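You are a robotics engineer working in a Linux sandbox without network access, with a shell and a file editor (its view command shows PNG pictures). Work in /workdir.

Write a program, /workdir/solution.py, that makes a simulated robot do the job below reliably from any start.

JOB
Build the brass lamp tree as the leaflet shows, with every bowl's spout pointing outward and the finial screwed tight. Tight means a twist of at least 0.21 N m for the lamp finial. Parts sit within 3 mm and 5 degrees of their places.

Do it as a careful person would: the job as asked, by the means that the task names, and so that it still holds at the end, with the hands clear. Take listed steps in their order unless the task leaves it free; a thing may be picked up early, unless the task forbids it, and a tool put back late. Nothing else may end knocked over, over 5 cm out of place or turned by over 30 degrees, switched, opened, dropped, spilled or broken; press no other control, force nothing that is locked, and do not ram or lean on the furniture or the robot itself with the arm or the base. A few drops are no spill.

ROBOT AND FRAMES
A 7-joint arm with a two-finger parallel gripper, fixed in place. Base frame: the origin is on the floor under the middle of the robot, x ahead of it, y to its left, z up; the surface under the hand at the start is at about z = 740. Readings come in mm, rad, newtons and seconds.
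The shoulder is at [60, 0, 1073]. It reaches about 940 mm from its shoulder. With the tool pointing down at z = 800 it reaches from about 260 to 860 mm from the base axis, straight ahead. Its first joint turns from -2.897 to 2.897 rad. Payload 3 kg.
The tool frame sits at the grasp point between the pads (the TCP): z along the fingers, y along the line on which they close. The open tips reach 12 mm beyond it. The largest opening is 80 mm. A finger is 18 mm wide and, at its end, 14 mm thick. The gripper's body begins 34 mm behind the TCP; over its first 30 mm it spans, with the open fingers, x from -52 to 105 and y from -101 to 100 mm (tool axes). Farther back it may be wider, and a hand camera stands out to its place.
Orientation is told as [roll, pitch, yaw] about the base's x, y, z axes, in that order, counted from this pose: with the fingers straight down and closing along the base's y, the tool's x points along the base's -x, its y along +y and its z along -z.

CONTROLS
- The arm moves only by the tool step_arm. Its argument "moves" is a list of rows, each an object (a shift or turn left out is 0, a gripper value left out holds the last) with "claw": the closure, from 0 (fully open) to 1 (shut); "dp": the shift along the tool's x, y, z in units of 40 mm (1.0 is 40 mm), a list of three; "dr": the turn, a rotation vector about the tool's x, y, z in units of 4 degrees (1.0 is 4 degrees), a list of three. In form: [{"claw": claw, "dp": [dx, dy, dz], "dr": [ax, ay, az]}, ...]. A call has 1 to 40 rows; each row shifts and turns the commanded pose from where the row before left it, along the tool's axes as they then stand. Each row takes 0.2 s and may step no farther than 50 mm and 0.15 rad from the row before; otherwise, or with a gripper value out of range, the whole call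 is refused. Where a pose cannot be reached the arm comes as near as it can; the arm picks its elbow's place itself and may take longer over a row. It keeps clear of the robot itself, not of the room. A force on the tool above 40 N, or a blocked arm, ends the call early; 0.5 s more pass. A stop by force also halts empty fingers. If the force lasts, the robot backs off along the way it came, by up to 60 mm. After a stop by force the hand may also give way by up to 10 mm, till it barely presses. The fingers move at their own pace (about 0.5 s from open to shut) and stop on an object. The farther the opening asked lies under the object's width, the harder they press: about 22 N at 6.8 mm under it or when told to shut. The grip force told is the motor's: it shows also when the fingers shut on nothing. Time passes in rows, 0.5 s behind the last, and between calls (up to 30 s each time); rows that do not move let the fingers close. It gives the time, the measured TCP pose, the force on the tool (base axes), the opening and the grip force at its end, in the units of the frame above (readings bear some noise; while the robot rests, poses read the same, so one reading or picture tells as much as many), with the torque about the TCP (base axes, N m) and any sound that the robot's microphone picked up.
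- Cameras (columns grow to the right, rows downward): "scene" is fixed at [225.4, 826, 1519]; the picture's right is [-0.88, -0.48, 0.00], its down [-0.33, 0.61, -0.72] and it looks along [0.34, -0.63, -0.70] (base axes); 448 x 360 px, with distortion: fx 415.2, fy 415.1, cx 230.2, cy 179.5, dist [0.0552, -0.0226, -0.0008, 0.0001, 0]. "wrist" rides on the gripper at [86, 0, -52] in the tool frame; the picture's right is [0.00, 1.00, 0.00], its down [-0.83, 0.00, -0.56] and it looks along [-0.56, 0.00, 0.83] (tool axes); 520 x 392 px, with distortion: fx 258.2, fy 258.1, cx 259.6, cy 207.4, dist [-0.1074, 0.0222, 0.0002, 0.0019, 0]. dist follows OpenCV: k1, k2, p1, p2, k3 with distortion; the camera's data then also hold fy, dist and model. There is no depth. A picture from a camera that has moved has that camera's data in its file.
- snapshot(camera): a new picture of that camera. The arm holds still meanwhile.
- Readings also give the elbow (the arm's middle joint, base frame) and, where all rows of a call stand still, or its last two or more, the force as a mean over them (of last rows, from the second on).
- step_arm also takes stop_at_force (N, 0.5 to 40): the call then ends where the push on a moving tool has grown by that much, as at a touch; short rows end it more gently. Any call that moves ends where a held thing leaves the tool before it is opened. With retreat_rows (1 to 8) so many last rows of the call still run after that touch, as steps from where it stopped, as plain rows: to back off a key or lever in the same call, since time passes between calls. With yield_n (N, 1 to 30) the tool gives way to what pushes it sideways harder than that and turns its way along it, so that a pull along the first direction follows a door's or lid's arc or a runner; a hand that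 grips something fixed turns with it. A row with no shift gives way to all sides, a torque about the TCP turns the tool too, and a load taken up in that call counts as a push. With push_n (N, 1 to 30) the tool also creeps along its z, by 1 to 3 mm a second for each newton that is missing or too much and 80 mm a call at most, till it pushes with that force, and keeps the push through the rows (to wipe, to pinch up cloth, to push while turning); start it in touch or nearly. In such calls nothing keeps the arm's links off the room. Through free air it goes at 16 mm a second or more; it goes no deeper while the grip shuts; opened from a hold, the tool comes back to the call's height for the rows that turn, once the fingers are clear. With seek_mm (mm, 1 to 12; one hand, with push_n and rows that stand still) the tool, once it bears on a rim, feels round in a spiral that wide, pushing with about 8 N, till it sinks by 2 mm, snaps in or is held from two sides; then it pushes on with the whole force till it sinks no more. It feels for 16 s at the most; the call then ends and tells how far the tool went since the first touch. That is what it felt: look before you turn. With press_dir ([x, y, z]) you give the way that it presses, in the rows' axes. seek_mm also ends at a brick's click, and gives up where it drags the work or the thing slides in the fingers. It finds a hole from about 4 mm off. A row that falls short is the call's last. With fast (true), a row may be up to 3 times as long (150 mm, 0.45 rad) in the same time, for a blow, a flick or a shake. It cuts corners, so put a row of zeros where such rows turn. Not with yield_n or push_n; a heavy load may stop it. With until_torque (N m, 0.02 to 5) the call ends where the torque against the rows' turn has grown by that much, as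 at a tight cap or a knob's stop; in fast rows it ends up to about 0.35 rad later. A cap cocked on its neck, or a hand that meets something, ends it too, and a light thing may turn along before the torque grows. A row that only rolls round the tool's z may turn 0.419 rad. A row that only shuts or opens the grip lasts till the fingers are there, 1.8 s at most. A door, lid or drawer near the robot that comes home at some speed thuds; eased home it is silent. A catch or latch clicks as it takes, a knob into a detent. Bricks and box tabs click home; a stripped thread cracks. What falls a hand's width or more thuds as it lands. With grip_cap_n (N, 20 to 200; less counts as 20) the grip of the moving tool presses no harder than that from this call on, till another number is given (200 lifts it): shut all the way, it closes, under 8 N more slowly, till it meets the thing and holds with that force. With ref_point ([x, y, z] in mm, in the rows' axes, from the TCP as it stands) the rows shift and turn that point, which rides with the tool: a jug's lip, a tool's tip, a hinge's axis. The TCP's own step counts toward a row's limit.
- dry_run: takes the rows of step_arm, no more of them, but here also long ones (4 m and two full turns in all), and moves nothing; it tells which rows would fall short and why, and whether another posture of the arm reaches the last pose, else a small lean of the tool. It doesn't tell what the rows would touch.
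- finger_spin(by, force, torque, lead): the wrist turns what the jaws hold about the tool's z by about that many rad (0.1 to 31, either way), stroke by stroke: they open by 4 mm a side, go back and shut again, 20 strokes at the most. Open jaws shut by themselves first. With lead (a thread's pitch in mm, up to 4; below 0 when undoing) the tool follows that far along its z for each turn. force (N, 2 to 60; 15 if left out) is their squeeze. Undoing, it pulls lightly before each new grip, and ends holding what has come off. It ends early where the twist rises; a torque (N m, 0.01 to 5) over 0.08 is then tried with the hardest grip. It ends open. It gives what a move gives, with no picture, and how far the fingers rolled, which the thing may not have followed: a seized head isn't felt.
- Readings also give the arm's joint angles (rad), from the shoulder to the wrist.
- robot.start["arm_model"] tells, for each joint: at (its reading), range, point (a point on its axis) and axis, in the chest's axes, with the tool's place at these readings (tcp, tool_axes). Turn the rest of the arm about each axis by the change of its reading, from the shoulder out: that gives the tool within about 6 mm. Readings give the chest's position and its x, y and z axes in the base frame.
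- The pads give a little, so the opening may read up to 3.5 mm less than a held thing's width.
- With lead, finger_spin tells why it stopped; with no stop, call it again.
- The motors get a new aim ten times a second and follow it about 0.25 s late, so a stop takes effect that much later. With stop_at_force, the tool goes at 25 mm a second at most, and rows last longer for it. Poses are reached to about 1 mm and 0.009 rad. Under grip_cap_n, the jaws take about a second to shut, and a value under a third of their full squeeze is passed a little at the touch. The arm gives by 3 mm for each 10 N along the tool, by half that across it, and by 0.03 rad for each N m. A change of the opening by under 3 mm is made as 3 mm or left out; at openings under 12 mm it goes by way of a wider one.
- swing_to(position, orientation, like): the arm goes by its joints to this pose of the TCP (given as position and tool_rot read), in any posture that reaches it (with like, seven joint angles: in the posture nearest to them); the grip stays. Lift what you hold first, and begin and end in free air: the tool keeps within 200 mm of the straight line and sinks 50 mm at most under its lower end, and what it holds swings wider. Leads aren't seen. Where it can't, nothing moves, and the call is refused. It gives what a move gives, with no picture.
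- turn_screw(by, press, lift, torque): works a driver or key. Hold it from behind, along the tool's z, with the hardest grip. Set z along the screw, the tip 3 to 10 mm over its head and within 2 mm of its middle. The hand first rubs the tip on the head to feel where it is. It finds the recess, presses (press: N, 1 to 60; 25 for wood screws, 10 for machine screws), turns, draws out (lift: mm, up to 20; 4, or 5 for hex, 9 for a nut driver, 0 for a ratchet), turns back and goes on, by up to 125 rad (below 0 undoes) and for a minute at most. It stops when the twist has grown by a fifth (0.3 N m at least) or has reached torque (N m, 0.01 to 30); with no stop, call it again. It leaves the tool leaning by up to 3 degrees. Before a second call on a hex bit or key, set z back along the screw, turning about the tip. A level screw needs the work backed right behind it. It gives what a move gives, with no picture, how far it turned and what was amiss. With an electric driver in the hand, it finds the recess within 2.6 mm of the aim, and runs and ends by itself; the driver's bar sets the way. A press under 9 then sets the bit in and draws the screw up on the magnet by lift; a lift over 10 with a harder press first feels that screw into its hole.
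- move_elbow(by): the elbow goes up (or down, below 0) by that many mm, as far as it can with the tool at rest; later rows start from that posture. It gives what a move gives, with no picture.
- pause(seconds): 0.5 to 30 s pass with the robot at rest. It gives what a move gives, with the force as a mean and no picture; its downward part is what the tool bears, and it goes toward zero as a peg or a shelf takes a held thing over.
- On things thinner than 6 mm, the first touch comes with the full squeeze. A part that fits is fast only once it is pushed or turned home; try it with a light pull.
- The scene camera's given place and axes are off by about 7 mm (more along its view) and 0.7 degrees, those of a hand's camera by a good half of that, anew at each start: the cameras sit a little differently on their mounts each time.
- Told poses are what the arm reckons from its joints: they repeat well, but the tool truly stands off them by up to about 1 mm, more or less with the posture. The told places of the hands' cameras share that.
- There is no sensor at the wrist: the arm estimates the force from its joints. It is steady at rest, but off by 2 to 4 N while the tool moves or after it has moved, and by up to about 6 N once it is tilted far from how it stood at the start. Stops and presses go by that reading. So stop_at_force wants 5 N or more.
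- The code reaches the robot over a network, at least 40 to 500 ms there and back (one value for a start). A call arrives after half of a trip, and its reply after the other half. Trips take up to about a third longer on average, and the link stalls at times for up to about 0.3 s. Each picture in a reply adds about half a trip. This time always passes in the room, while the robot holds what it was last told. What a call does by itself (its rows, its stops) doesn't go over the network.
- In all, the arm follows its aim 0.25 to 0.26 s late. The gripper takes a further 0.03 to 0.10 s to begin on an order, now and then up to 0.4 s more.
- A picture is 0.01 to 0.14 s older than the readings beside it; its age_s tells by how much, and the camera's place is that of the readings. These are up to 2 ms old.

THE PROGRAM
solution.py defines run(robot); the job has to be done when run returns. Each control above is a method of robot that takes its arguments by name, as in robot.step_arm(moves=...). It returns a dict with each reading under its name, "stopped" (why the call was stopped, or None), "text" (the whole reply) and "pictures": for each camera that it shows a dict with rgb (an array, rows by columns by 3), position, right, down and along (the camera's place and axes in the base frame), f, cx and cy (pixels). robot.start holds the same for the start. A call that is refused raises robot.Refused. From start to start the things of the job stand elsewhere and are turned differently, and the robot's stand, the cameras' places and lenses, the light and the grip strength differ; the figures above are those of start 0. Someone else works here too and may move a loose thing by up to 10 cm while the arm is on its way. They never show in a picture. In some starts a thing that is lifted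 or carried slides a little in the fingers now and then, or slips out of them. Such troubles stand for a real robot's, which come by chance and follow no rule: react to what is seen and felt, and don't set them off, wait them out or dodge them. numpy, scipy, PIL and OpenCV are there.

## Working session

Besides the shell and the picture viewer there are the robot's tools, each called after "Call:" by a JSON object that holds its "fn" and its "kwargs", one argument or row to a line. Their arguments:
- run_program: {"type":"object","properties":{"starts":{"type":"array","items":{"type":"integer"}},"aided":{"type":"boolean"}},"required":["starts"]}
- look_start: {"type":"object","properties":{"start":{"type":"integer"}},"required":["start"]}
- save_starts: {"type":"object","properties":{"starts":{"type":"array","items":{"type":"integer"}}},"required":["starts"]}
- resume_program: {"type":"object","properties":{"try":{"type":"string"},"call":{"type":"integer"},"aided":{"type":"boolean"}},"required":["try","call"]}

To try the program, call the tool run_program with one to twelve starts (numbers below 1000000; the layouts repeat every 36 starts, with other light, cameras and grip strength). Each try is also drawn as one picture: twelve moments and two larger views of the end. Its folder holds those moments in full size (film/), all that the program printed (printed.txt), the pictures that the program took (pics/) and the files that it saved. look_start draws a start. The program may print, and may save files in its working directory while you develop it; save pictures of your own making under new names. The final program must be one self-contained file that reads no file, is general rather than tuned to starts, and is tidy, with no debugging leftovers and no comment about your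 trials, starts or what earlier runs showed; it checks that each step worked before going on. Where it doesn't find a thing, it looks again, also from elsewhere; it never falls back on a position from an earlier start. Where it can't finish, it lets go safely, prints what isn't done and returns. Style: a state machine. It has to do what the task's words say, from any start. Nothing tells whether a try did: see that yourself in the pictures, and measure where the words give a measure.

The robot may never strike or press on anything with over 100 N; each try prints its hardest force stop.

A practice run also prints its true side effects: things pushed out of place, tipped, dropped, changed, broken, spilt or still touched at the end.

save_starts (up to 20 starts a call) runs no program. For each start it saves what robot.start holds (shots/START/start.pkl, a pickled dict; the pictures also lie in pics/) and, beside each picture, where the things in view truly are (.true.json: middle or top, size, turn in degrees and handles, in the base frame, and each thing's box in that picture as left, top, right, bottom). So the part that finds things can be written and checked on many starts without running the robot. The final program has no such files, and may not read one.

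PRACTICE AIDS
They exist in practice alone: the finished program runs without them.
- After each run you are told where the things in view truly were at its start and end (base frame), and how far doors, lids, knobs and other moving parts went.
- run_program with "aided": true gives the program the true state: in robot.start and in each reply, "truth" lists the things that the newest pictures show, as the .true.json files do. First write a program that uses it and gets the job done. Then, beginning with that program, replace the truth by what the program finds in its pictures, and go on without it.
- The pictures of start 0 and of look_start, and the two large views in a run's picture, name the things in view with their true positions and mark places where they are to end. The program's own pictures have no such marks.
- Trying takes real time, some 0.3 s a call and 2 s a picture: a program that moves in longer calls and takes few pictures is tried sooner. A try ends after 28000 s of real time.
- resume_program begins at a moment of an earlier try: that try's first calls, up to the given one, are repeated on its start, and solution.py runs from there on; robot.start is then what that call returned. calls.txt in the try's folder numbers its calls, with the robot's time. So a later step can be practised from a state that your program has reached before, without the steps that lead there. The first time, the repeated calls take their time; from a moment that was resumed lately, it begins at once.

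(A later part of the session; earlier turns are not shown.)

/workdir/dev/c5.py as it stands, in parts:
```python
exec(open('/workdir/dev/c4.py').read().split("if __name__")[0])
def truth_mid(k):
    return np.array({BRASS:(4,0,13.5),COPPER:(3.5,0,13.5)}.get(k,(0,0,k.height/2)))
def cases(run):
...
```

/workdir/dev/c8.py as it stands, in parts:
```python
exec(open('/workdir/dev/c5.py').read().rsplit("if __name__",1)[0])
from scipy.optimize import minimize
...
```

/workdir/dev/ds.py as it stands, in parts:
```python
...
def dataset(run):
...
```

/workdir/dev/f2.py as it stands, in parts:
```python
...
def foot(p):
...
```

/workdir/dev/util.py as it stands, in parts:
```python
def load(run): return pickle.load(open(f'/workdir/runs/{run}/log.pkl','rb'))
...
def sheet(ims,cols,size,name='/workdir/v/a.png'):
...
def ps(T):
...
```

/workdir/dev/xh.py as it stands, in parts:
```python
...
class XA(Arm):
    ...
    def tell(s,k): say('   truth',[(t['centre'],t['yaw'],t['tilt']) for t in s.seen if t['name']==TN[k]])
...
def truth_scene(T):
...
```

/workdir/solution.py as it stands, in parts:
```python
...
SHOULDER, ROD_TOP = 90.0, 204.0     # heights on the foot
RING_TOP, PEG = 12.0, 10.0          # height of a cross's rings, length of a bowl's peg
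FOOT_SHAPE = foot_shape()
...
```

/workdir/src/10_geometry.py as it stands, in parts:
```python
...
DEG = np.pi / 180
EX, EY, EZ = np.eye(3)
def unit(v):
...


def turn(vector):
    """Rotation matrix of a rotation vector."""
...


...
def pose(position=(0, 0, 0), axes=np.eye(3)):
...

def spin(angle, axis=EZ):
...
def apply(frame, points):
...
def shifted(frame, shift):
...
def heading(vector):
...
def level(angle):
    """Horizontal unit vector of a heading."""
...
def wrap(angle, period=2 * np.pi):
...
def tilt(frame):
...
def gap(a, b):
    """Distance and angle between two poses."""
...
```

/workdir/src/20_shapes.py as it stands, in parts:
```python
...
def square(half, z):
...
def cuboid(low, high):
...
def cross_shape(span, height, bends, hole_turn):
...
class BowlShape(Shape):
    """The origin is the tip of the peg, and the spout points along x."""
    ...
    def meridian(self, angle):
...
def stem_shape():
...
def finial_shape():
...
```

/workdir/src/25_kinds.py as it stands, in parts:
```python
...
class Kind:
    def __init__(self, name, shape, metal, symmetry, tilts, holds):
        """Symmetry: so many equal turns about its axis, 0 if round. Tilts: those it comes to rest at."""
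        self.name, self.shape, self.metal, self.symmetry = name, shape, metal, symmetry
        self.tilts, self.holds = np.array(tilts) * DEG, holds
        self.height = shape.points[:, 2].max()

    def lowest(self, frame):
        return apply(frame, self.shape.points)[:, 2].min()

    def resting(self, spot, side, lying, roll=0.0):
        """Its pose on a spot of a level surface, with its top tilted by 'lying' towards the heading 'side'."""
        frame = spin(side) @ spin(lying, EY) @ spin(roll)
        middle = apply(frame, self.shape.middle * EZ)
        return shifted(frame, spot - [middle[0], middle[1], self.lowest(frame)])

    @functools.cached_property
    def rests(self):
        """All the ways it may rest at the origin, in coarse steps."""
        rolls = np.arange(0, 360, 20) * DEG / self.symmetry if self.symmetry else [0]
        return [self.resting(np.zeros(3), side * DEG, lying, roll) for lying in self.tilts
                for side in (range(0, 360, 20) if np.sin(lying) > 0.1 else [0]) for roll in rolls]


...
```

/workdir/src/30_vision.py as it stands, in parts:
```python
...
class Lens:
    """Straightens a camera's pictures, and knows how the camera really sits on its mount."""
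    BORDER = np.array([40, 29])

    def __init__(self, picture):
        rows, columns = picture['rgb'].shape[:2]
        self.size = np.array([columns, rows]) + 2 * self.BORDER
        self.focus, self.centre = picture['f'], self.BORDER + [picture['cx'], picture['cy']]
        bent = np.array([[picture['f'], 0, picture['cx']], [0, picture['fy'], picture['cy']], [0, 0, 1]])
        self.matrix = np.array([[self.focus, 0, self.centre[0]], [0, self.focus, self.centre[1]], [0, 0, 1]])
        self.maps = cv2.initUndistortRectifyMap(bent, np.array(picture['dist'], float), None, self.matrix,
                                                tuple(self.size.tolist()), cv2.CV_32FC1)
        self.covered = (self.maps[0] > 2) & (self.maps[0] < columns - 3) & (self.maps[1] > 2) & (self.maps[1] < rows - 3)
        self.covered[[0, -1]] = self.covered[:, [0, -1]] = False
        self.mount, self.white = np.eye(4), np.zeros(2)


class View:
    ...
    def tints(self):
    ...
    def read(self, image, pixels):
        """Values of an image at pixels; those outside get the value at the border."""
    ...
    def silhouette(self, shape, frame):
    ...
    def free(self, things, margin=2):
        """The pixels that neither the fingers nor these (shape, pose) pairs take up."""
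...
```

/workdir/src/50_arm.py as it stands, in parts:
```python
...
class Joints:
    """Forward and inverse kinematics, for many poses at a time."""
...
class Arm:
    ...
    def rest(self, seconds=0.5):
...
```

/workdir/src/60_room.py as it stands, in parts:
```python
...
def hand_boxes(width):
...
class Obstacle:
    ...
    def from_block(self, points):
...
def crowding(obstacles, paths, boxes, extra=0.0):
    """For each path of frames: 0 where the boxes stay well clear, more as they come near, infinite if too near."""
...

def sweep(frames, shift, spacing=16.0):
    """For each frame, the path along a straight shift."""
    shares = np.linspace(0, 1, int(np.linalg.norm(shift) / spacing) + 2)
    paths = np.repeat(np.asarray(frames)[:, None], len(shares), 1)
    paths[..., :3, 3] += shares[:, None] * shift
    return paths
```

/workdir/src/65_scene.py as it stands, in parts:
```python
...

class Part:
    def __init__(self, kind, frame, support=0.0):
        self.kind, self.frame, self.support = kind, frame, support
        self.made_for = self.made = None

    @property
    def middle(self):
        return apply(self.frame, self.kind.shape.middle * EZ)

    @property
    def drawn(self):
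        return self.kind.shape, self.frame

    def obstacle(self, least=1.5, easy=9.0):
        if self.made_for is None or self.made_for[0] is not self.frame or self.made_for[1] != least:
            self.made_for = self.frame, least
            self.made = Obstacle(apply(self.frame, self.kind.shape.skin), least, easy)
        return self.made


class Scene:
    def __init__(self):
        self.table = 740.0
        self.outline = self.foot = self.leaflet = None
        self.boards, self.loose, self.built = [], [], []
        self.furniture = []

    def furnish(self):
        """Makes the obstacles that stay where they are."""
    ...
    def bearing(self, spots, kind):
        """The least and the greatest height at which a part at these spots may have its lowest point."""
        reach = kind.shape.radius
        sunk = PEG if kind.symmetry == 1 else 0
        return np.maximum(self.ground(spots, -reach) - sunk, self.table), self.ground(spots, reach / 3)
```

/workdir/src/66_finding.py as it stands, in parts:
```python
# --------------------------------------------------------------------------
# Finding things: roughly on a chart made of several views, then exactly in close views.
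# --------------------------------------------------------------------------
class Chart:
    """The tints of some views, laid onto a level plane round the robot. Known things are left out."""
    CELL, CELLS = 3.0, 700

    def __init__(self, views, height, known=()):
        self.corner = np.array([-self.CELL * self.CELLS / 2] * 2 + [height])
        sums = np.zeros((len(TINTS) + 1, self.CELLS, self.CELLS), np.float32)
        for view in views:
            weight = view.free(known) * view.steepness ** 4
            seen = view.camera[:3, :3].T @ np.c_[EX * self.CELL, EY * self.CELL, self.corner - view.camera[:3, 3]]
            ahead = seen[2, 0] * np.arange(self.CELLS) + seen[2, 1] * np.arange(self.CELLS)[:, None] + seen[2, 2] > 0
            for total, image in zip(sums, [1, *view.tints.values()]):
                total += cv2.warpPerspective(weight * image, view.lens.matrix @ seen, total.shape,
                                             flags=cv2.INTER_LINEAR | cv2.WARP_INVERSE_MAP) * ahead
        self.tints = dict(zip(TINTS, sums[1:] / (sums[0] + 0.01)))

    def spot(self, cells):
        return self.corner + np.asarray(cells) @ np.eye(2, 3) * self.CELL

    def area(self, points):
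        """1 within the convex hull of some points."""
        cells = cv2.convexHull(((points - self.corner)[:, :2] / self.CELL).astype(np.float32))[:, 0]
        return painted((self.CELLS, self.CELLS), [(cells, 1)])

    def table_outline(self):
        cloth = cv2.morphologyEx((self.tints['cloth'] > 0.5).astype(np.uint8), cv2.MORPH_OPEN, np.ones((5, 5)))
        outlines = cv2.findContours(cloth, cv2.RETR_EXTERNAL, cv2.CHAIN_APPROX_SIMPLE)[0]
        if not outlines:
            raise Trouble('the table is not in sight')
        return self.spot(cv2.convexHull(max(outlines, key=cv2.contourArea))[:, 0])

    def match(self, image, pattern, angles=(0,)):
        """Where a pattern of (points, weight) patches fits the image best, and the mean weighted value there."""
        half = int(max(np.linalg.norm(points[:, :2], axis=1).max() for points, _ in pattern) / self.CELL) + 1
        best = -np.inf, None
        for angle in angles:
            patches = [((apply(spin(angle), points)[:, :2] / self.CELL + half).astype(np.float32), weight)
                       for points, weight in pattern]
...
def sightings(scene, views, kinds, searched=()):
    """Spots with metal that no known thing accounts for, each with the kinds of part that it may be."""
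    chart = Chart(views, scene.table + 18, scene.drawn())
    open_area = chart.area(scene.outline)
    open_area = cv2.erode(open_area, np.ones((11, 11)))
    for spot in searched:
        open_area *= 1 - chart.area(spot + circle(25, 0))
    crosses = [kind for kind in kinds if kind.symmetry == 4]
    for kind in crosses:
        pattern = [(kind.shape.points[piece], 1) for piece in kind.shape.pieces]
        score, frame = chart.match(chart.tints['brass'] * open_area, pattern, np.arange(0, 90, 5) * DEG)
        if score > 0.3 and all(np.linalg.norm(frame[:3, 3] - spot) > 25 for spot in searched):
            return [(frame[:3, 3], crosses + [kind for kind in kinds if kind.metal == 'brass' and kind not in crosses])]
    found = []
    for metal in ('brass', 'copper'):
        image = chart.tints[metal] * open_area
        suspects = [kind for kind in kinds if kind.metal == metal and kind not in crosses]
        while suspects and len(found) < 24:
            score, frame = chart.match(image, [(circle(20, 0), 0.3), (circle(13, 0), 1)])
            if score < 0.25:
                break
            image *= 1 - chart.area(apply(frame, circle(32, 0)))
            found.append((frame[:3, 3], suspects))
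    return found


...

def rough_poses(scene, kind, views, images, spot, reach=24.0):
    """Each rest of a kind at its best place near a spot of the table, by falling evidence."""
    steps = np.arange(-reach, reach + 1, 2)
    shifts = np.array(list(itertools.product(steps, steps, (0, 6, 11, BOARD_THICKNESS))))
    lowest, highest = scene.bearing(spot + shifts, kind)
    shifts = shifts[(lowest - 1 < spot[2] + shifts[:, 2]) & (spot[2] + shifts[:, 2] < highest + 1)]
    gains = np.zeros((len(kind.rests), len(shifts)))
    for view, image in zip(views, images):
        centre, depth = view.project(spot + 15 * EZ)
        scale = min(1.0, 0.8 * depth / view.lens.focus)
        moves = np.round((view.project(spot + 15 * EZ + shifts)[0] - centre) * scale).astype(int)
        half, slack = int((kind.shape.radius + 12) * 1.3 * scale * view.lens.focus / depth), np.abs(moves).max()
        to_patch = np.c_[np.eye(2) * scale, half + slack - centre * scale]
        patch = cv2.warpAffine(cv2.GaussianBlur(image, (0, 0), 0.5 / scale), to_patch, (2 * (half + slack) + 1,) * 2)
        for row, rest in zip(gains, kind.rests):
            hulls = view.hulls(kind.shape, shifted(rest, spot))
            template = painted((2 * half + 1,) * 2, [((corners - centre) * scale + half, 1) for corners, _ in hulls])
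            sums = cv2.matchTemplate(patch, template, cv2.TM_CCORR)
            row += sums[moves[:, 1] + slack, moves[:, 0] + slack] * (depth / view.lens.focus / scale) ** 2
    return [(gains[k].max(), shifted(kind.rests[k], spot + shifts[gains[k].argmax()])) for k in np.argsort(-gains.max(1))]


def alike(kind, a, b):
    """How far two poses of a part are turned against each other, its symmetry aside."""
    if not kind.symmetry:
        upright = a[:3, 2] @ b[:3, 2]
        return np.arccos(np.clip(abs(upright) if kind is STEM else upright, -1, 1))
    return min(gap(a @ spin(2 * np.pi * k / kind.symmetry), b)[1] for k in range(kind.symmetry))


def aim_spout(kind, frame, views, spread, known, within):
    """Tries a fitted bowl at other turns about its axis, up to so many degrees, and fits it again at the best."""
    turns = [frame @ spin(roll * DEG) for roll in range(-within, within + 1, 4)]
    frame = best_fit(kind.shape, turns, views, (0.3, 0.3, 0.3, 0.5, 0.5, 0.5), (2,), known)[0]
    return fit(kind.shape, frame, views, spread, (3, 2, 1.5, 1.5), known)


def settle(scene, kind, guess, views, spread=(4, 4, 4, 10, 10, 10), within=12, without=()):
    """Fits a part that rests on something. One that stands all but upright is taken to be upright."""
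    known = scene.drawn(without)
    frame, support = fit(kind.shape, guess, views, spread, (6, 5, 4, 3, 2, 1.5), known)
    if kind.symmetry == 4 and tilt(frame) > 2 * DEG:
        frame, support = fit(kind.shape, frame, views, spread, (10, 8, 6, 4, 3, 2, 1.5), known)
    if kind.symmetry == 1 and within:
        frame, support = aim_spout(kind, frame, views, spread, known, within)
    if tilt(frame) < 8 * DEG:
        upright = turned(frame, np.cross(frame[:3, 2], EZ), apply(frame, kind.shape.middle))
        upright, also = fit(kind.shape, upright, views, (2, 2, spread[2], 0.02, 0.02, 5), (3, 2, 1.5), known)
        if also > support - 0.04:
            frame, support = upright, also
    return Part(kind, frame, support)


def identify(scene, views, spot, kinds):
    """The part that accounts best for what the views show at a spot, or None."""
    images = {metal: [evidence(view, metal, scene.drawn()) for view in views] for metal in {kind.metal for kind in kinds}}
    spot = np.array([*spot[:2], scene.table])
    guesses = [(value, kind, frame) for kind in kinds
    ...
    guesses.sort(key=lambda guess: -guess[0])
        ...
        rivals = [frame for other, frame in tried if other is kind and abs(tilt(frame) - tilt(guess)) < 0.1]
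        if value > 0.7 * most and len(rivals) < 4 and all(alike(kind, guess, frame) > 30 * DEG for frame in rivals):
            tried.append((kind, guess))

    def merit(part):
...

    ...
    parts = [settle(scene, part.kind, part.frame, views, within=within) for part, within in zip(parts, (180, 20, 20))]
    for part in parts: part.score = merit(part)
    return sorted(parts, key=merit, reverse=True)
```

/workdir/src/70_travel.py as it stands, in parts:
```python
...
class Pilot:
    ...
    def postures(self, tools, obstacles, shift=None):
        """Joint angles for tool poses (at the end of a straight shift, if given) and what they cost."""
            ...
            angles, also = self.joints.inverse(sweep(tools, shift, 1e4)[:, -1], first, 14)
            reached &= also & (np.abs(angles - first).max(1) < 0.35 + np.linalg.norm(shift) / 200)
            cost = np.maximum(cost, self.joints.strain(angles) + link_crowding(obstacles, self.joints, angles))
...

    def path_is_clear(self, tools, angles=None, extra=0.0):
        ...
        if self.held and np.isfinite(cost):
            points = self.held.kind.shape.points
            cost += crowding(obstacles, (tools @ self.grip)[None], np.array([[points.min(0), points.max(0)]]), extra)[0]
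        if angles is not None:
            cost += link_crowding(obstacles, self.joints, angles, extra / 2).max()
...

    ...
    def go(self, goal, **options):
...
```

```bash
cd /workdir
python - <<'E'
p='src/25_kinds.py'
open(p,'w').write('''# --------------------------------------------------------------------------
# The kinds of part: how they can lie, and how the hand can hold them.
# --------------------------------------------------------------------------
TOOL_DOWN = np.diag([-1.0, 1.0, -1.0])


def hand(position, side, lean=0.0):
    """A tool pose with the camera towards the heading 'side'. A lean above 0 lifts the camera's side."""
    return pose(position, turn(EZ * (side + np.pi)) @ turn(EY * lean) @ TOOL_DOWN)


class Grasp(typing.NamedTuple):
    tool: np.ndarray    # the tool's pose in the part's frame
    width: float        # of the part between the pads
    cost: float


def grasps(height, width, sides, leans, backs=(0,), cost=0.0):
    """Grasps across a part's axis. The tool may stand back, so that it holds nearer its tips."""
    return [Grasp(hand(EZ * height, side * DEG, lean * DEG) @ pose(-EZ * back), width, cost + back / 12)
            for side in sides for lean in leans for back in backs]


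class Kind:
    def __init__(self, name, shape, holds, tilts=(0,), symmetry=0, metal='brass', count=1, seat=0.0):
        """Tilts: those it comes to rest at. Symmetry: so many equal turns about its axis, 0 if it is round.
        Seat: its height on the foot, or on the cross that carries it."""
        self.name, self.shape, self.holds, self.tilts = name, shape, holds, np.array(tilts) * DEG
        self.symmetry, self.metal, self.count, self.seat = symmetry, metal, count, seat
        self.boxes = np.array([[shape.points.min(0), shape.points.max(0)]])

    def lowest(self, frame):
        return apply(frame, self.shape.points)[:, 2].min()

    def resting(self, spot, side, lying, roll=0.0):
        """Its pose on a spot of a level surface, with its top tilted by 'lying' towards the heading 'side'."""
        frame = spin(side) @ spin(lying, EY) @ spin(roll)
        middle = apply(frame, self.shape.middle * EZ)
        return shifted(frame, spot - [middle[0], middle[1], self.lowest(frame)])

    @functools.cached_property
    def rests(self):
        """All the ways it may rest at the origin, in coarse steps."""
        rolls = np.arange(0, 360, 20) * DEG / self.symmetry if self.symmetry else [0]
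        return [self.resting(np.zeros(3), side * DEG, lying, roll) for lying in self.tilts
                for side in (range(0, 360, 20) if np.sin(lying) > 0.1 else [0]) for roll in rolls]

    def turned_by(self, a, b):
        """How far two of its poses are turned against each other, its symmetry aside."""
        if not self.symmetry:
            return np.arccos(np.clip(a[:3, 2] @ b[:3, 2], -1, 1))
        return min(gap(a @ spin(2 * np.pi * k / self.symmetry), b)[1] for k in range(self.symmetry))


class Cross(Kind):
    def __init__(self, name, span, height, bends, hole_turn, seat):
        holds = grasps(20, 28, range(45, 360, 90), (-25, -12, 0, 15, 30, 40, 45, 50))
        super().__init__(name, cross_shape(span, height, bends, hole_turn), holds, symmetry=4, seat=seat)
        self.span, self.hole_turn, reach = span, hole_turn, span + 9
        self.boxes = np.array([[(-reach, -9, 0), (reach, 9, RING_TOP)], [(-9, -reach, 0), (9, reach, RING_TOP)],
                               [(-13, -13, 0), (13, 13, height)]])


class Bowl(Kind):
    def __init__(self, metal, radii, spout, tipped, cross):
        shape, holds = BowlShape(radii, spout), []
        for side in range(0, 360, 10):
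            across = apply(spin(-side * DEG), np.vstack([shape.lip, shape.meridian(0)]))
            across = across[np.abs(across[:, 0]) < 10, 1]
            centre = pose(level((side + 90) * DEG) * (across.max() + across.min()) / 2)
            on_spout = min((wrap(side, 180) / 52) ** 4, 2.5)
            holds += [Grasp(centre @ hold.tool, hold.width, hold.cost + on_spout + (hold.tool[:2, 2] ** 2).sum())
                      for hold in grasps(22, round(np.ptp(across)), [side], range(-60, 61, 10), (0, 4))]
        super().__init__(metal + ' bowl', shape, holds, (0, tipped, 180), 1, metal, 4, RING_TOP - PEG)
        self.cross = cross
        self.peg_holds = [Grasp(hand(EZ * 3.5, side * DEG, lean * DEG) @ pose((-6 * np.sign(lean), 0, -9)), 8, 0)
                          for side in range(0, 360, 15) for lean in (-130, -125, -120, 140, 145, 150)]


FOOT = Kind('foot', FOOT_SHAPE, [], symmetry=4)
WIDE = Cross('wide cross', 88, 26, (33.7, 61.6), 0, seat=SHOULDER)
BRASS = Bowl('brass', (8.4, 14.2, 18.5, 20.2, 20.7, 20.7), 8, 43, WIDE)
STEM = Kind('stem', stem_shape(), grasps(25, 32, range(0, 360, 15), range(-140, 141, 10), (0, 4)), (0, 90), seat=116)
NARROW = Cross('narrow cross', 60, 24, (25.6, 41), np.pi / 4, seat=166)
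COPPER = Bowl('copper', (7.9, 12.1, 15.1, 17.1, 17.4, 17.2), 7.1, 50, NARROW)
FINIAL = Kind('finial', finial_shape(), grasps(15, 29, range(0, 360, 15), range(-140, 141, 5), (0, 4, 7)), (0, 90, 110),
              seat=196)
FINIAL_HOME = 190.0     # its height once it is screwed down
KINDS = (WIDE, BRASS, STEM, NARROW, COPPER, FINIAL)     # in the leaflet's order


''')
p='src/66_finding.py'; s=open(p).read()
a=s.index('def alike('); b=s.index('def aim_spout')
s=s[:a]+s[b:]
s=s.replace('alike(kind, guess, frame)','kind.turned_by(guess, frame)')
s=s.replace("kind.symmetry == 4 and tilt","isinstance(kind, Cross) and tilt").replace("kind.symmetry == 1 and within","isinstance(kind, Bowl) and within").replace("if kind.symmetry == 4]","if isinstance(kind, Cross)]")
s=s.replace('''    for part in parts: part.score = merit(part)
    return sorted(parts, key=merit, reverse=True)
''','''    parts.sort(key=merit, reverse=True)
    if not parts or parts[0].support < 0.3:
        return None, False
    best = parts[0]
    rivals = [merit(part) for part in parts if part.kind is not best.kind or 15 * DEG < best.kind.turned_by(part.frame, best.frame)]
    return best, best.support > 0.45 and (best.kind is STEM or merit(best) > max(rivals, default=0) + 0.08)
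''').replace('''at a spot, or None."""''','''at a spot, or None, and whether it is beyond doubt."""''')
s=s.replace('''    return Part(kind, frame, support)
''','''    if not kind.symmetry and tilt(frame) > 8 * DEG:
        frame = frame @ spin(heading(-frame[2, :2]))
    return Part(kind, frame, support)
''')
s=s.replace('''def rough_poses(''','''def is_there(scene, views, part):
    """Whether the views show a part's metal where it is thought to be; true too where they can't tell."""
    shown = area = 0
    for view in views:
        inside = view.silhouette(*part.drawn) * view.free(scene.drawn([part]), 1)
        shown, area = shown + (inside * view.tints[part.kind.metal]).sum(), area + inside.sum()
    return area < 150 or shown > 0.3 * area


def rough_poses(''')
open(p,'w').write(s)

p='src/65_scene.py'; s=open(p).read()
s=s.replace("sunk = PEG if kind.symmetry == 1 else 0","sunk = PEG if isinstance(kind, Bowl) else 0")
a=s.index('class Part:'); b=s.index('class Scene:')
s=s[:a]+'''class Part:
    def __init__(self, kind, frame, support=0.0):
        self.kind, self.frame, self.support = kind, frame, support
        self.made_for = self.made = None

    @property
    def middle(self):
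        return apply(self.frame, self.kind.shape.middle * EZ)

    @property
    def drawn(self):
        return self.kind.shape, self.frame

    def obstacle(self, least=1.5, easy=9.0):
        if self.made_for is None or self.made_for[0] is not self.frame or self.made_for[1] != least:
            self.made_for = self.frame, least
            self.made = Obstacle(apply(self.frame, self.kind.shape.skin), least, easy)
        return self.made


class Place(typing.NamedTuple):
    frame: np.ndarray       # where a part is to be
    base: Part = None       # the foot or the cross that takes it; None on the table
    entry: float = 0.0      # how far above that the two meet
    cost: float = 0.0


'''+s[b:]
s=s.rstrip()+'''

    def seats(self, kind, built):
        """Where on the lamp a part may go, with the parts 'built' on it."""
        if isinstance(kind, Bowl):
            cross = next(part for part in built if part.kind is kind.cross)
            frames = [cross.frame @ spin(k * np.pi / 2) @ pose((cross.kind.span, 0, kind.seat)) for k in range(4)]
            return [Place(frame, cross, PEG) for frame in frames if all(gap(frame, part.frame)[0] > 20 for part in built)]
        turns = kind.hole_turn + np.arange(4) * np.pi / 2 if isinstance(kind, Cross) else np.arange(0, 360, 15) * DEG
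        frames = [self.foot.frame @ pose(EZ * kind.seat) @ spin(angle) for angle in turns]
        if kind is STEM:
            frames += [frame @ pose(2 * kind.shape.middle) @ spin(np.pi, EX) for frame in frames]
        return [Place(frame, self.foot, ROD_TOP - kind.seat) for frame in frames]

    def lamp_before(self, kind):
        """The parts that will be on the lamp when a kind's turn comes."""
        built = []
        for earlier in KINDS[:KINDS.index(kind)]:
            built += [Part(earlier, seat.frame) for seat in self.seats(earlier, built)[:earlier.count]]
        return built

    def free_spots(self, part, shoulder):
        """Some spots of the table with the most room round them, in easy reach."""
        reach, bearing = np.mgrid[330:660:20, -np.pi:np.pi:3 * DEG].reshape(2, -1)
        spots = np.c_[shoulder[0] + reach * np.cos(bearing), shoulder[1] + reach * np.sin(bearing), np.full(len(reach), self.table)]
        outline = self.outline[:, :2].astype(np.float32)
        rooms = [[cv2.pointPolygonTest(outline, spot.tolist(), True) - 25 for spot in spots[:, :2]]]
        rooms += [obstacle.from_block(spots) for obstacle in self.furniture[1:]]
        rooms += [np.linalg.norm((spots - other.middle)[:, :2], axis=1) - (160 if other is self.foot else other.kind.shape.radius)
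                  for other in [self.foot, *self.loose] if other is not part]
        room = np.min(rooms, axis=0) - np.abs(part.kind.shape.points[:, :2]).max()
        worth = np.minimum(room, 80) - np.abs(reach - 470) / 12 - np.linalg.norm(spots - part.middle, axis=1) / 25
        chosen = []
        for k in np.argsort(-worth):
            if room[k] > 8 and len(chosen) < 6 and all(np.linalg.norm(spots[k] - spot) > 70 for spot in chosen):
                chosen.append(spots[k])
        return chosen


'''
open(p,'w').write(s)

p='src/60_room.py'; s=open(p).read()
a=s.index('def sweep(')
s=s[:a]+'''def sweep(frames, shift, spacing=16.0):
    """For each frame, the path along a straight shift (one for all, or one for each)."""
    shares = np.linspace(0, 1, int(np.linalg.norm(shift, axis=-1).max() / spacing) + 2)
    paths = np.repeat(np.asarray(frames)[:, None], len(shares), 1)
    paths[..., :3, 3] += shares[:, None] * shift[..., None, :]
    return paths


'''
open(p,'w').write(s)
p='src/70_travel.py'; s=open(p).read()
s=s.replace('''            points = self.held.kind.shape.points
            cost += crowding(obstacles, (tools @ self.grip)[None], np.array([[points.min(0), points.max(0)]]), extra)[0]
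''','''            cost += crowding(obstacles, (tools @ self.grip)[None], self.held.kind.boxes, extra)[0]
''').replace("np.linalg.norm(shift) / 200)","np.linalg.norm(shift, axis=-1) / 200)")
open(p,'w').write(s)
E
cat > src/75_planner.py <<'E'
# --------------------------------------------------------------------------
# Choosing a grasp that works both where a part lies and where it is to go.
# --------------------------------------------------------------------------
APPROACH = 45.0     # the hand comes and goes straight over this distance
FINGER_ROOM = 7.0   # the least by which the fingers open beyond a part's width


class Move(typing.NamedTuple):
    cost: float
    part: Part
    hold: Grasp
    places: list


def way_out(tools):
    """The direction nearest to straight up that runs along the pads."""
    across = tools[..., :3, 1]
    return unit(EZ - across * across[..., 2:])


class Planner:
    DETOUR = 4.0    # the cost of setting a part down to take it anew

    def __init__(self, pilot):
        self.pilot, self.scene = pilot, pilot.scene

    def access(self, part, frames, holds, built, rise=APPROACH, wanted=True):
        """What it costs to bring the hand to a part and away again: a table by its frames and the holds."""
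        frames = np.asarray(frames)
        tools = frames[:, None] @ np.array([hold.tool for hold in holds])
        widths = np.broadcast_to([hold.width for hold in holds], tools.shape[:2])
        usable = wanted & (-tools[..., 2, 2] > np.cos(72 * DEG)) & (np.abs(tools[..., 2, 1]) < np.sin(25 * DEG))
        cost = np.where(usable, 1 + tools[..., 2, 2] + 6 * tools[..., 2, 1] ** 2, np.inf)
        obstacles, lamp = self.scene.obstacles([part], built), self.scene.lamp([other for other in built if other is not part])
        for width in np.unique(widths[usable]):
            boxes, rows = hand_boxes(width + FINGER_ROOM), np.nonzero(usable & (widths == width))
            paths = sweep(tools[rows], way_out(tools[rows]) * rise)
            extra = crowding(obstacles, paths, boxes)
            alive = np.isfinite(extra)
            if alive.any():
                extra[alive] += 0.3 * crowding([part.kind.alone], np.linalg.inv(frames)[rows[0][alive], None] @ paths[alive, :4], boxes)
                extra[alive] += 0.3 * crowding(lamp, sweep(paths[alive, -1], 200 * EZ, 30), boxes)
            cost[rows] += extra
        rows = np.nonzero(np.isfinite(cost))
        if len(rows[0]):
            cost[rows] += self.pilot.postures(tools[rows], obstacles, way_out(tools[rows]) * rise)[1]
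        return cost

    def placing(self, part, places, holds, built):
        """The same for places. Where the rod is in the hand's way, a part is let go early and slides down the rest.
        Gives the costs, and how far it slides."""
        entry, own = places[0].entry, np.array([[place.cost] for place in places])
        cost = np.full((len(places), len(holds)), np.inf)
        slides = np.zeros(cost.shape)
        for slide in [0, *np.arange(6, entry - 35, 6)]:
            frames = [shifted(place.frame, slide * EZ) for place in places]
            higher = self.access(part, frames, holds, built, max(APPROACH, entry - slide + 10), np.isinf(cost)) + own + slide / 8
            slides[higher < cost] = slide
            cost = np.minimum(cost, higher)
            if cost.min() < 1 + slide / 8:
                break
        return cost, slides

    def targets(self, kind, built):
        """A kind's seats. A bowl may also go into its ring askew, to be turned there."""
        seats = self.scene.seats(kind, built)
        askew = [seat._replace(frame=seat.frame @ spin(angle * DEG), cost=2.5) for seat in seats for angle in (-45, 45)]
        return seats + askew if isinstance(kind, Bowl) else seats

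    def takeable(self, part, frame, holds, built, places=None, most=40):
        """The best holds on a part at a pose, with their costs. Those that can't suit the places are left out."""
        if places:
            upward = np.array([place.frame[2, :3] for place in places])
            holds = [hold for hold in holds if (upward @ hold.tool[:3, 2]).min() < -np.cos(72 * DEG)]
        cost = self.access(part, [frame], holds, built)[0] + [hold.cost for hold in holds] if holds else np.zeros(0)
        best = [k for k in np.argsort(cost) if np.isfinite(cost[k])]
        best = best[:most // 2] + best[most // 2::len(best) // most * 2 + 1]
        return [holds[k] for k in best], cost[best]

    def direct(self, part, places, built, holds=None):
        """The best move of a part to one of the places, or None."""
        holds, taking = self.takeable(part, part.frame, holds or part.kind.holds, built, places)
        if holds:
            cost = taking + self.placing(part, places, holds, built)[0].min(0)
            if np.isfinite(cost.min()):
                return Move(cost.min(), part, holds[cost.argmin()], places)
        return None

    def table_places(self, part, spot, frame):
        """Ways to set a part down on a spot: upright, or much as it lies at 'frame'."""
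        kind = part.kind
        lying, roll = min(kind.tilts, key=lambda rest: abs(rest - tilt(frame))), -heading(-frame[2, :2])
        return [Place(kind.resting(spot, side, rest, roll if rest else 0)) for rest in {0, lying} for side in np.arange(0, 360, 20) * DEG]

    def aside(self, part, later):
        """The best move to a free spot from where the part can be mounted once the parts 'later' are on the lamp."""
        holds, taking = self.takeable(part, part.frame, part.kind.holds, self.scene.built, most=12)
        targets, moves = self.targets(part.kind, later), []
        for spot in self.scene.free_spots(part, self.pilot.joints.shoulder) if holds else []:
            places = self.table_places(part, spot, part.frame)
            there = taking + self.placing(part, places, holds, self.scene.built)[0]
            onward = self.onward(part, places, np.isfinite(there.min(1)), targets, later)
            cost = self.DETOUR + there + onward[:, None]
            if np.isfinite(cost.min()):
                moves.append(Move(cost.min(), part, holds[cost.min(0).argmin()],
                                  [place._replace(cost=extra) for place, extra in zip(places, onward)]))
            if moves and (len(moves) == 3 or moves[-1].cost < self.DETOUR + 5):
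                break
        return min(moves, key=lambda move: move.cost, default=None)

    def onward(self, part, places, wanted, targets, later):
        """For each place on the table, what it will cost to mount the part from there."""
        cost = np.full(len(places), np.inf)
        for lying in {round(tilt(place.frame), 2) for place, ok in zip(places, wanted) if ok}:
            rows = [k for k, place in enumerate(places) if wanted[k] and round(tilt(place.frame), 2) == lying]
            holds = [hold for hold in part.kind.holds if abs(places[rows[0]].frame[2, :3] @ hold.tool[:3, 1]) < 0.1]
            holds = [hold for hold in holds if part.kind.symmetry or lying or abs(hold.tool[0, 1]) < 0.1]
            upward = np.array([place.frame[2, :3] for place in targets])
            holds = [hold for hold in holds if (upward @ hold.tool[:3, 2]).min() < -np.cos(72 * DEG)]
            taking = self.access(part, [places[k].frame for k in rows], holds, later) + [hold.cost for hold in holds]
            best = [k for k in np.argsort(taking.min(0))[:24] if np.isfinite(taking[:, k].min())]
            if best:
                cost[rows] = (taking[:, best] + self.placing(part, targets, [holds[k] for k in best], later)[0].min(0)).min(1)
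        return cost

    def flip(self, part):
        """A move that stands an upturned bowl on its edge, from where it rolls onto its side."""
        for spot in self.scene.free_spots(part, self.pilot.joints.shoulder):
            places = [Place(part.kind.resting(spot + 2 * EZ, side * DEG, lying * DEG, roll * DEG),
                            cost=(lying - 85) / 10 + ((roll - 180) / 70) ** 2)
                      for side in range(0, 360, 30) for lying in (85, 92, 99) for roll in range(75, 286, 15)]
            move = self.direct(part, places, self.scene.built, part.kind.peg_holds)
            if move:
                return move._replace(cost=move.cost + 2 * self.DETOUR)
        return None

    def next_move(self, part):
        """The best move that brings a part onto the lamp or nearer to that, or None."""
        if isinstance(part.kind, Bowl) and tilt(part.frame) > 130 * DEG:
            return self.flip(part)
        move = self.direct(part, self.targets(part.kind, self.scene.built), self.scene.built)
        if move and move.cost < self.DETOUR + 4:
            return move
        return min(filter(None, [move, self.aside(part, self.scene.built)]), key=lambda move: move.cost, default=None)

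    def clearing(self, part):
        """A move that takes a part away from where the growing lamp would hem it in, or None if there is no need."""
        if np.linalg.norm((part.middle - self.scene.foot.middle)[:2]) > 260:
            return None
        if isinstance(part.kind, Bowl) and tilt(part.frame) > 130 * DEG:
            return self.flip(part)
        later = self.scene.lamp_before(part.kind)
        stay = self.direct(part, self.targets(part.kind, later), later)
        if stay and stay.cost < self.DETOUR + 3:
            return None
        move = self.aside(part, later)
        return move if move and (not stay or move.cost < stay.cost + 1) else None


E
python - <<'E'
p='/workdir/src/25_kinds.py'; s=open(p).read()
s=s.replace('''    def turned_by(''','''    @functools.cached_property
    def alone(self):
        """The part as an obstacle in its own frame."""
        return Obstacle(self.shape.skin, 0.8, 4)

    def turned_by(''')
open(p,'w').write(s)
E
cat > dev/p0.py <<'E'
# builds perceived scenes from the datasets
exec(open('/workdir/dev/c5.py').read().rsplit("if __name__",1)[0].replace('k.height','k.boxes[0,1,2]'))
for run in RUNS[int(sys.argv[1])::2]:
    L,lens,T=dataset(run); parts=[]; ts=truth_scene(T); done=[]
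    for i,V,kind,t,sc in cases(run):
        p,sure=identify(sc,V,np.array(t['centre']),[kind]); parts.append((kind.name,p.frame)); done.append(t['centre'])
    for p in ts.loose:
        if min(np.linalg.norm(np.subtract(p.t['centre'],c)) for c in done)>10 and p.t['tilt']==0: parts.append((p.kind.name,p.frame))
    pickle.dump(dict(outline=sc.outline,foot=ts.foot.frame,boards=sc.boards,leaflet=sc.leaflet,loose=parts,built=[],table=740.,start={k:v for k,v in pickle.load(open('/workdir/runs/%s/start.pkl'%run,'rb')).items() if k!='pictures'}),open('/workdir/scenes/%02d.pkl'%(int(run.split('start')[1])%36),'wb'))
E
mkdir -p scenes; export OMP_NUM_THREADS=1; python dev/p0.py 0 & python dev/p0.py 1; wait; ls scenes
cat > dev/pl.py <<'E'
exec(open('/workdir/dev/lib.py').read())
KK={k.name:k for k in KINDS}
class FakeArm:
    def __init__(s,start): s.joints=Joints(start); s.width=80
def scene_of(d):
    sc=Scene(); sc.table=d['table']; sc.outline,sc.boards,sc.leaflet=d['outline'],d['boards'],d['leaflet']; sc.foot=Part(FOOT,d['foot'])
    sc.loose=[Part(KK[k],f) for k,f in d['loose']]; sc.built=[Part(KK[k],f) for k,f in d['built']]; sc.furnish(); return sc,Planner(Pilot(FakeArm(d['start']),sc))
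def ts(T): return '%d/%d'%(np.arccos(-T[2,2])/DEG*np.sign(T[2,0]+1e-6),abs(np.arcsin(T[2,1]))/DEG)
def act(sc,P,m,t0,tag=''):
    c,sl=P.placing(m.part,m.places,[m.hold],sc.built); k=c[:,0].argmin(); pl=m.places[k]; p=m.part
    s='%s%s(%d):%.1f %s>%s%s%s %.0fs'%(tag,p.kind.name[:2],tilt(p.frame)/DEG+.5,m.cost,ts(p.frame@m.hold.tool),ts(pl.frame@m.hold.tool),' sl%d'%sl[k,0] if sl[k,0] else '',(' askew' if pl.cost else '') if pl.base else ' TABLE',time.time()-t0)
    p.frame=pl.frame
    if pl.base:
        sc.loose.remove(p); 
        if isinstance(p.kind,Bowl): p.frame=min(sc.seats(p.kind,sc.built),key=lambda q:gap(q.frame,pl.frame)[0]).frame
        sc.built.append(p)
    elif isinstance(p.kind,Bowl) and tilt(p.frame)>1.3: p.frame=p.kind.resting(np.array([*p.middle[:2],740]),heading(p.frame[:3,2]),p.kind.tilts[1],-heading(-p.frame[2,:2]))
    return s
if __name__=='__main__':
  for n in sys.argv[1:]:
    sc,P=scene_of(pickle.load(open('/workdir/scenes/%02d.pkl'%int(n),'rb'))); o=[]; T0=time.time()
    for p in list(sc.loose):
        if p.kind is WIDE: continue
        t0=time.time(); m=P.clearing(p)
        if m: o.append(act(sc,P,m,t0,'CLEAR '))
    for kind in KINDS:
        for _ in range(8):
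            c=sorted([p for p in sc.loose if p.kind is kind],key=lambda p:-tilt(p.frame))
            if not c: break
            t0=time.time(); m=next(filter(None,map(P.next_move,c)),None)
            if not m:
                o.append('**FAIL %s %s**'%(kind.name,ps(c[0].frame))); sc.loose.remove(c[0]); sc.built.append(Part(kind,sc.seats(kind,sc.built)[0].frame)); continue
            s=act(sc,P,m,t0)
            if m.cost>2.5 or not isinstance(kind,Bowl): o.append(s)
    print(n,'[%.0fs]'%(time.time()-T0),' | '.join(o),flush=True)
E
time (python dev/pl.py 1 > /tmp/o0 & python dev/pl.py 5 >/tmp/o1; wait); cat /tmp/o0 /tmp/o1
```

```text
01.pkl
05.pkl
06.pkl
10.pkl
12.pkl
13.pkl
18.pkl
19.pkl
21.pkl
22.pkl
25.pkl
26.pkl
27.pkl
33.pkl
34.pkl
1 [30s] CLEAR co(50):6.2 20/3>-30/0 TABLE 20s | wi(0):2.4 49/0>50/0 sl6 0s | **FAIL stem [778.1 -34.3 755.6 yaw -126.6 tilt 89.9@-127]** | na(13):0.6 4/4>-11/0 0s | co(48):4.1 -9/3>40/0 1s | **FAIL finial [669.8 -30.7 760.5 yaw 42.4 tilt 109.2@-138]**
5 [16s] CLEAR co(178):9.9 58/1>-27/0 TABLE 1s | wi(0):3.8 50/0>50/0 sl6 0s | **FAIL brass bowl [860.1 -80.4 745.5 yaw 121.0 tilt 0.0@0]** | st(0):1.4 50/0>50/0 2s | na(0):0.7 15/0>14/0 0s | **FAIL finial [558.5 -434.8 760.3 yaw 136.8 tilt 109.0@-43]**
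real	0m30.632s
user	0m44.273s
sys	0m2.434s
```

```bash
cd /workdir; export OMP_NUM_THREADS=1; time (python dev/pl.py 6 10 12 13 18 19 21 > /tmp/o0 & python dev/pl.py 22 25 26 27 33 34 >/tmp/o1; wait); cat /tmp/o0 /tmp/o1
cat > dev/top.py <<'E'
exec(open('/workdir/dev/pl.py').read().rsplit("if __name__",1)[0])
def top(sc,centre,half,extra=(),N=600,label=''):
    im=np.full((N,N,3),(150,110,70),np.uint8); k=N/2/half
    px=lambda P:(np.c_[-(P[:,1]-centre[1]),-(P[:,0]-centre[0])]*k+N/2).astype(np.int32)
    for b in sc.boards: cv2.fillConvexPoly(im,cv2.convexHull(px(apply(b,square(140,0)))),(110,160,200))
    if sc.leaflet is not None: cv2.fillConvexPoly(im,cv2.convexHull(px(apply(sc.leaflet,LEAFLET_SHAPE.points))),(220,220,220))
    for p in [sc.foot]+sc.built+sc.loose:
        P=apply(p.frame,p.kind.shape.points)
        for pc in sorted(p.kind.shape.pieces,key=lambda pc:P[pc,2].mean()):
            h=cv2.convexHull(px(P[pc])); cv2.fillConvexPoly(im,h,(0,190,230) if p.kind.metal=='brass' else (40,60,190)); cv2.polylines(im,[h],True,(0,0,0))
    for T,w in extra:
        for b in hand_boxes(w): cv2.polylines(im,[cv2.convexHull(px(apply(T,cuboid(*b))))],True,(255,255,255))
    cv2.putText(im,label,(5,25),0,.9,(0,255,0),2); return im
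if __name__=='__main__':
    ims=[]
    for n in sys.argv[1:]:
        sc,P=scene_of(pickle.load(open('/workdir/scenes/%02d.pkl'%int(n),'rb'))); ims.append(top(sc,sc.foot.middle+[30,-60,0],200,label=n))
    sheet(ims,5,(380,380))
E
python dev/top.py 1 5 6 10 12 13 18 19 21 22 25 26 27 33 34
```

```text
6 [15s] CLEAR co(179):10.0 60/0>-27/0 TABLE 1s | wi(0):2.6 50/0>50/0 sl6 1s | st(0):1.7 40/0>40/0 2s | na(15):0.5 15/4>0/0 0s | **FAIL finial [725.2 -9.2 759.2 yaw 52.2 tilt 106.9@-128]**
10 [14s] CLEAR br(180):10.3 -34/0>53/0 TABLE 1s | wi(0):2.5 49/0>50/0 sl6 0s | st(0):1.4 49/0>50/0 2s | na(0):0.4 0/0>0/0 1s | **FAIL copper bowl [459.3 -196.3 742.1 yaw 156.7 tilt 49.6@134]** | **FAIL copper bowl [451.3 -312.3 741.2 yaw 78.2 tilt 48.8@103]** | **FAIL finial [744.8 -59.6 755.0 yaw 96.7 tilt 91.6@-83]**
12 [18s] wi(0):6.2 45/0>45/0 sl36 0s | st(0):2.1 40/0>40/0 1s | na(0):0.4 0/0>0/0 0s | co(177):10.3 56/2>-32/0 TABLE 1s | **FAIL finial [663.3 -70.3 753.7 yaw -175.9 tilt 89.4@-176]**
13 [14s] wi(0):2.4 49/0>50/0 sl6 0s | st(90):2.1 30/0>-59/0 0s | na(0):0.4 0/0>0/0 0s | co(0):3.9 -9/0>-10/0 1s | fi(108):1.7 48/0>-59/0 1s
18 [22s] CLEAR fi(89):7.2 -5/0>-4/0 TABLE 3s | wi(0):3.4 50/0>50/0 sl6 0s | st(0):3.1 39/0>40/0 sl12 3s | na(12):2.5 42/9>50/0 0s | fi(90):1.5 40/0>-50/0 1s
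19 [20s] CLEAR fi(109):6.5 -14/0>-14/0 TABLE 1s | wi(0):3.1 50/0>50/0 sl6 0s | **FAIL brass bowl [579.8 284.7 741.2 yaw -102.7 tilt 41.2@-156]** | st(0):2.0 40/0>40/0 3s | na(0):0.4 0/0>0/0 0s | fi(110):1.7 50/0>-59/0 1s
21 [16s] CLEAR st(90):5.7 19/0>20/0 TABLE 1s | CLEAR fi(88):5.7 -6/0>-4/0 TABLE 2s | wi(0):2.4 49/0>50/0 sl6 1s | br(42):5.4 -3/3>40/0 askew 1s | st(90):1.2 20/0>-70/0 0s | na(0):0.4 0/0>0/0 0s | fi(90):1.4 35/0>-54/0 1s
22 [18s] CLEAR fi(108):6.6 3/0>4/0 TABLE 1s | wi(9):2.7 48/9>50/0 sl6 0s | st(0):1.4 50/0>50/0 2s | na(11):0.6 -10/3>0/0 0s | co(49):5.1 19/2>-30/0 1s | fi(110):1.7 50/0>-59/0 1s
25 [37s] CLEAR co(48):5.8 18/4>-29/0 TABLE 22s | wi(0):2.7 50/0>50/0 sl6 0s | **FAIL stem [681.0 -479.7 756.0 yaw -102.2 tilt 89.9@-102]** | na(0):0.8 -25/0>-25/0 0s | **FAIL finial [583.6 -475.2 760.0 yaw 159.2 tilt 109.0@-21]**
26 [13s] wi(0):2.7 49/0>50/0 sl6 1s | st(0):1.8 50/0>50/0 1s | **FAIL narrow cross [850.9 -355.2 756.3 yaw 48.9 tilt 0.0@174]** | fi(109):2.1 43/0>-65/0 1s
27 [17s] CLEAR fi(108):7.3 32/0>34/0 TABLE 1s | wi(0):2.6 49/0>50/0 sl6 0s | st(90):2.3 30/0>-59/0 0s | na(0):0.4 0/0>0/0 0s | fi(110):1.7 50/0>-59/0 0s
33 [13s] wi(0):2.6 50/0>50/0 sl6 0s | st(0):1.7 40/0>40/0 1s | na(0):0.7 14/0>15/0 0s | co(178):9.8 60/2>-27/0 TABLE 1s | **FAIL finial [739.2 -16.0 754.2 yaw -174.5 tilt 89.8@-175]**
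34 [12s] wi(0):2.7 50/0>50/0 sl6 0s | st(90):1.8 29/0>-59/0 0s | na(0):0.4 0/0>0/0 0s | co(0):4.0 -19/0>-20/0 1s | **FAIL finial [740.5 118.6 754.0 yaw -91.4 tilt 89.2@-91]**
real	2m0.181s
user	3m44.954s
sys	0m3.716s
```

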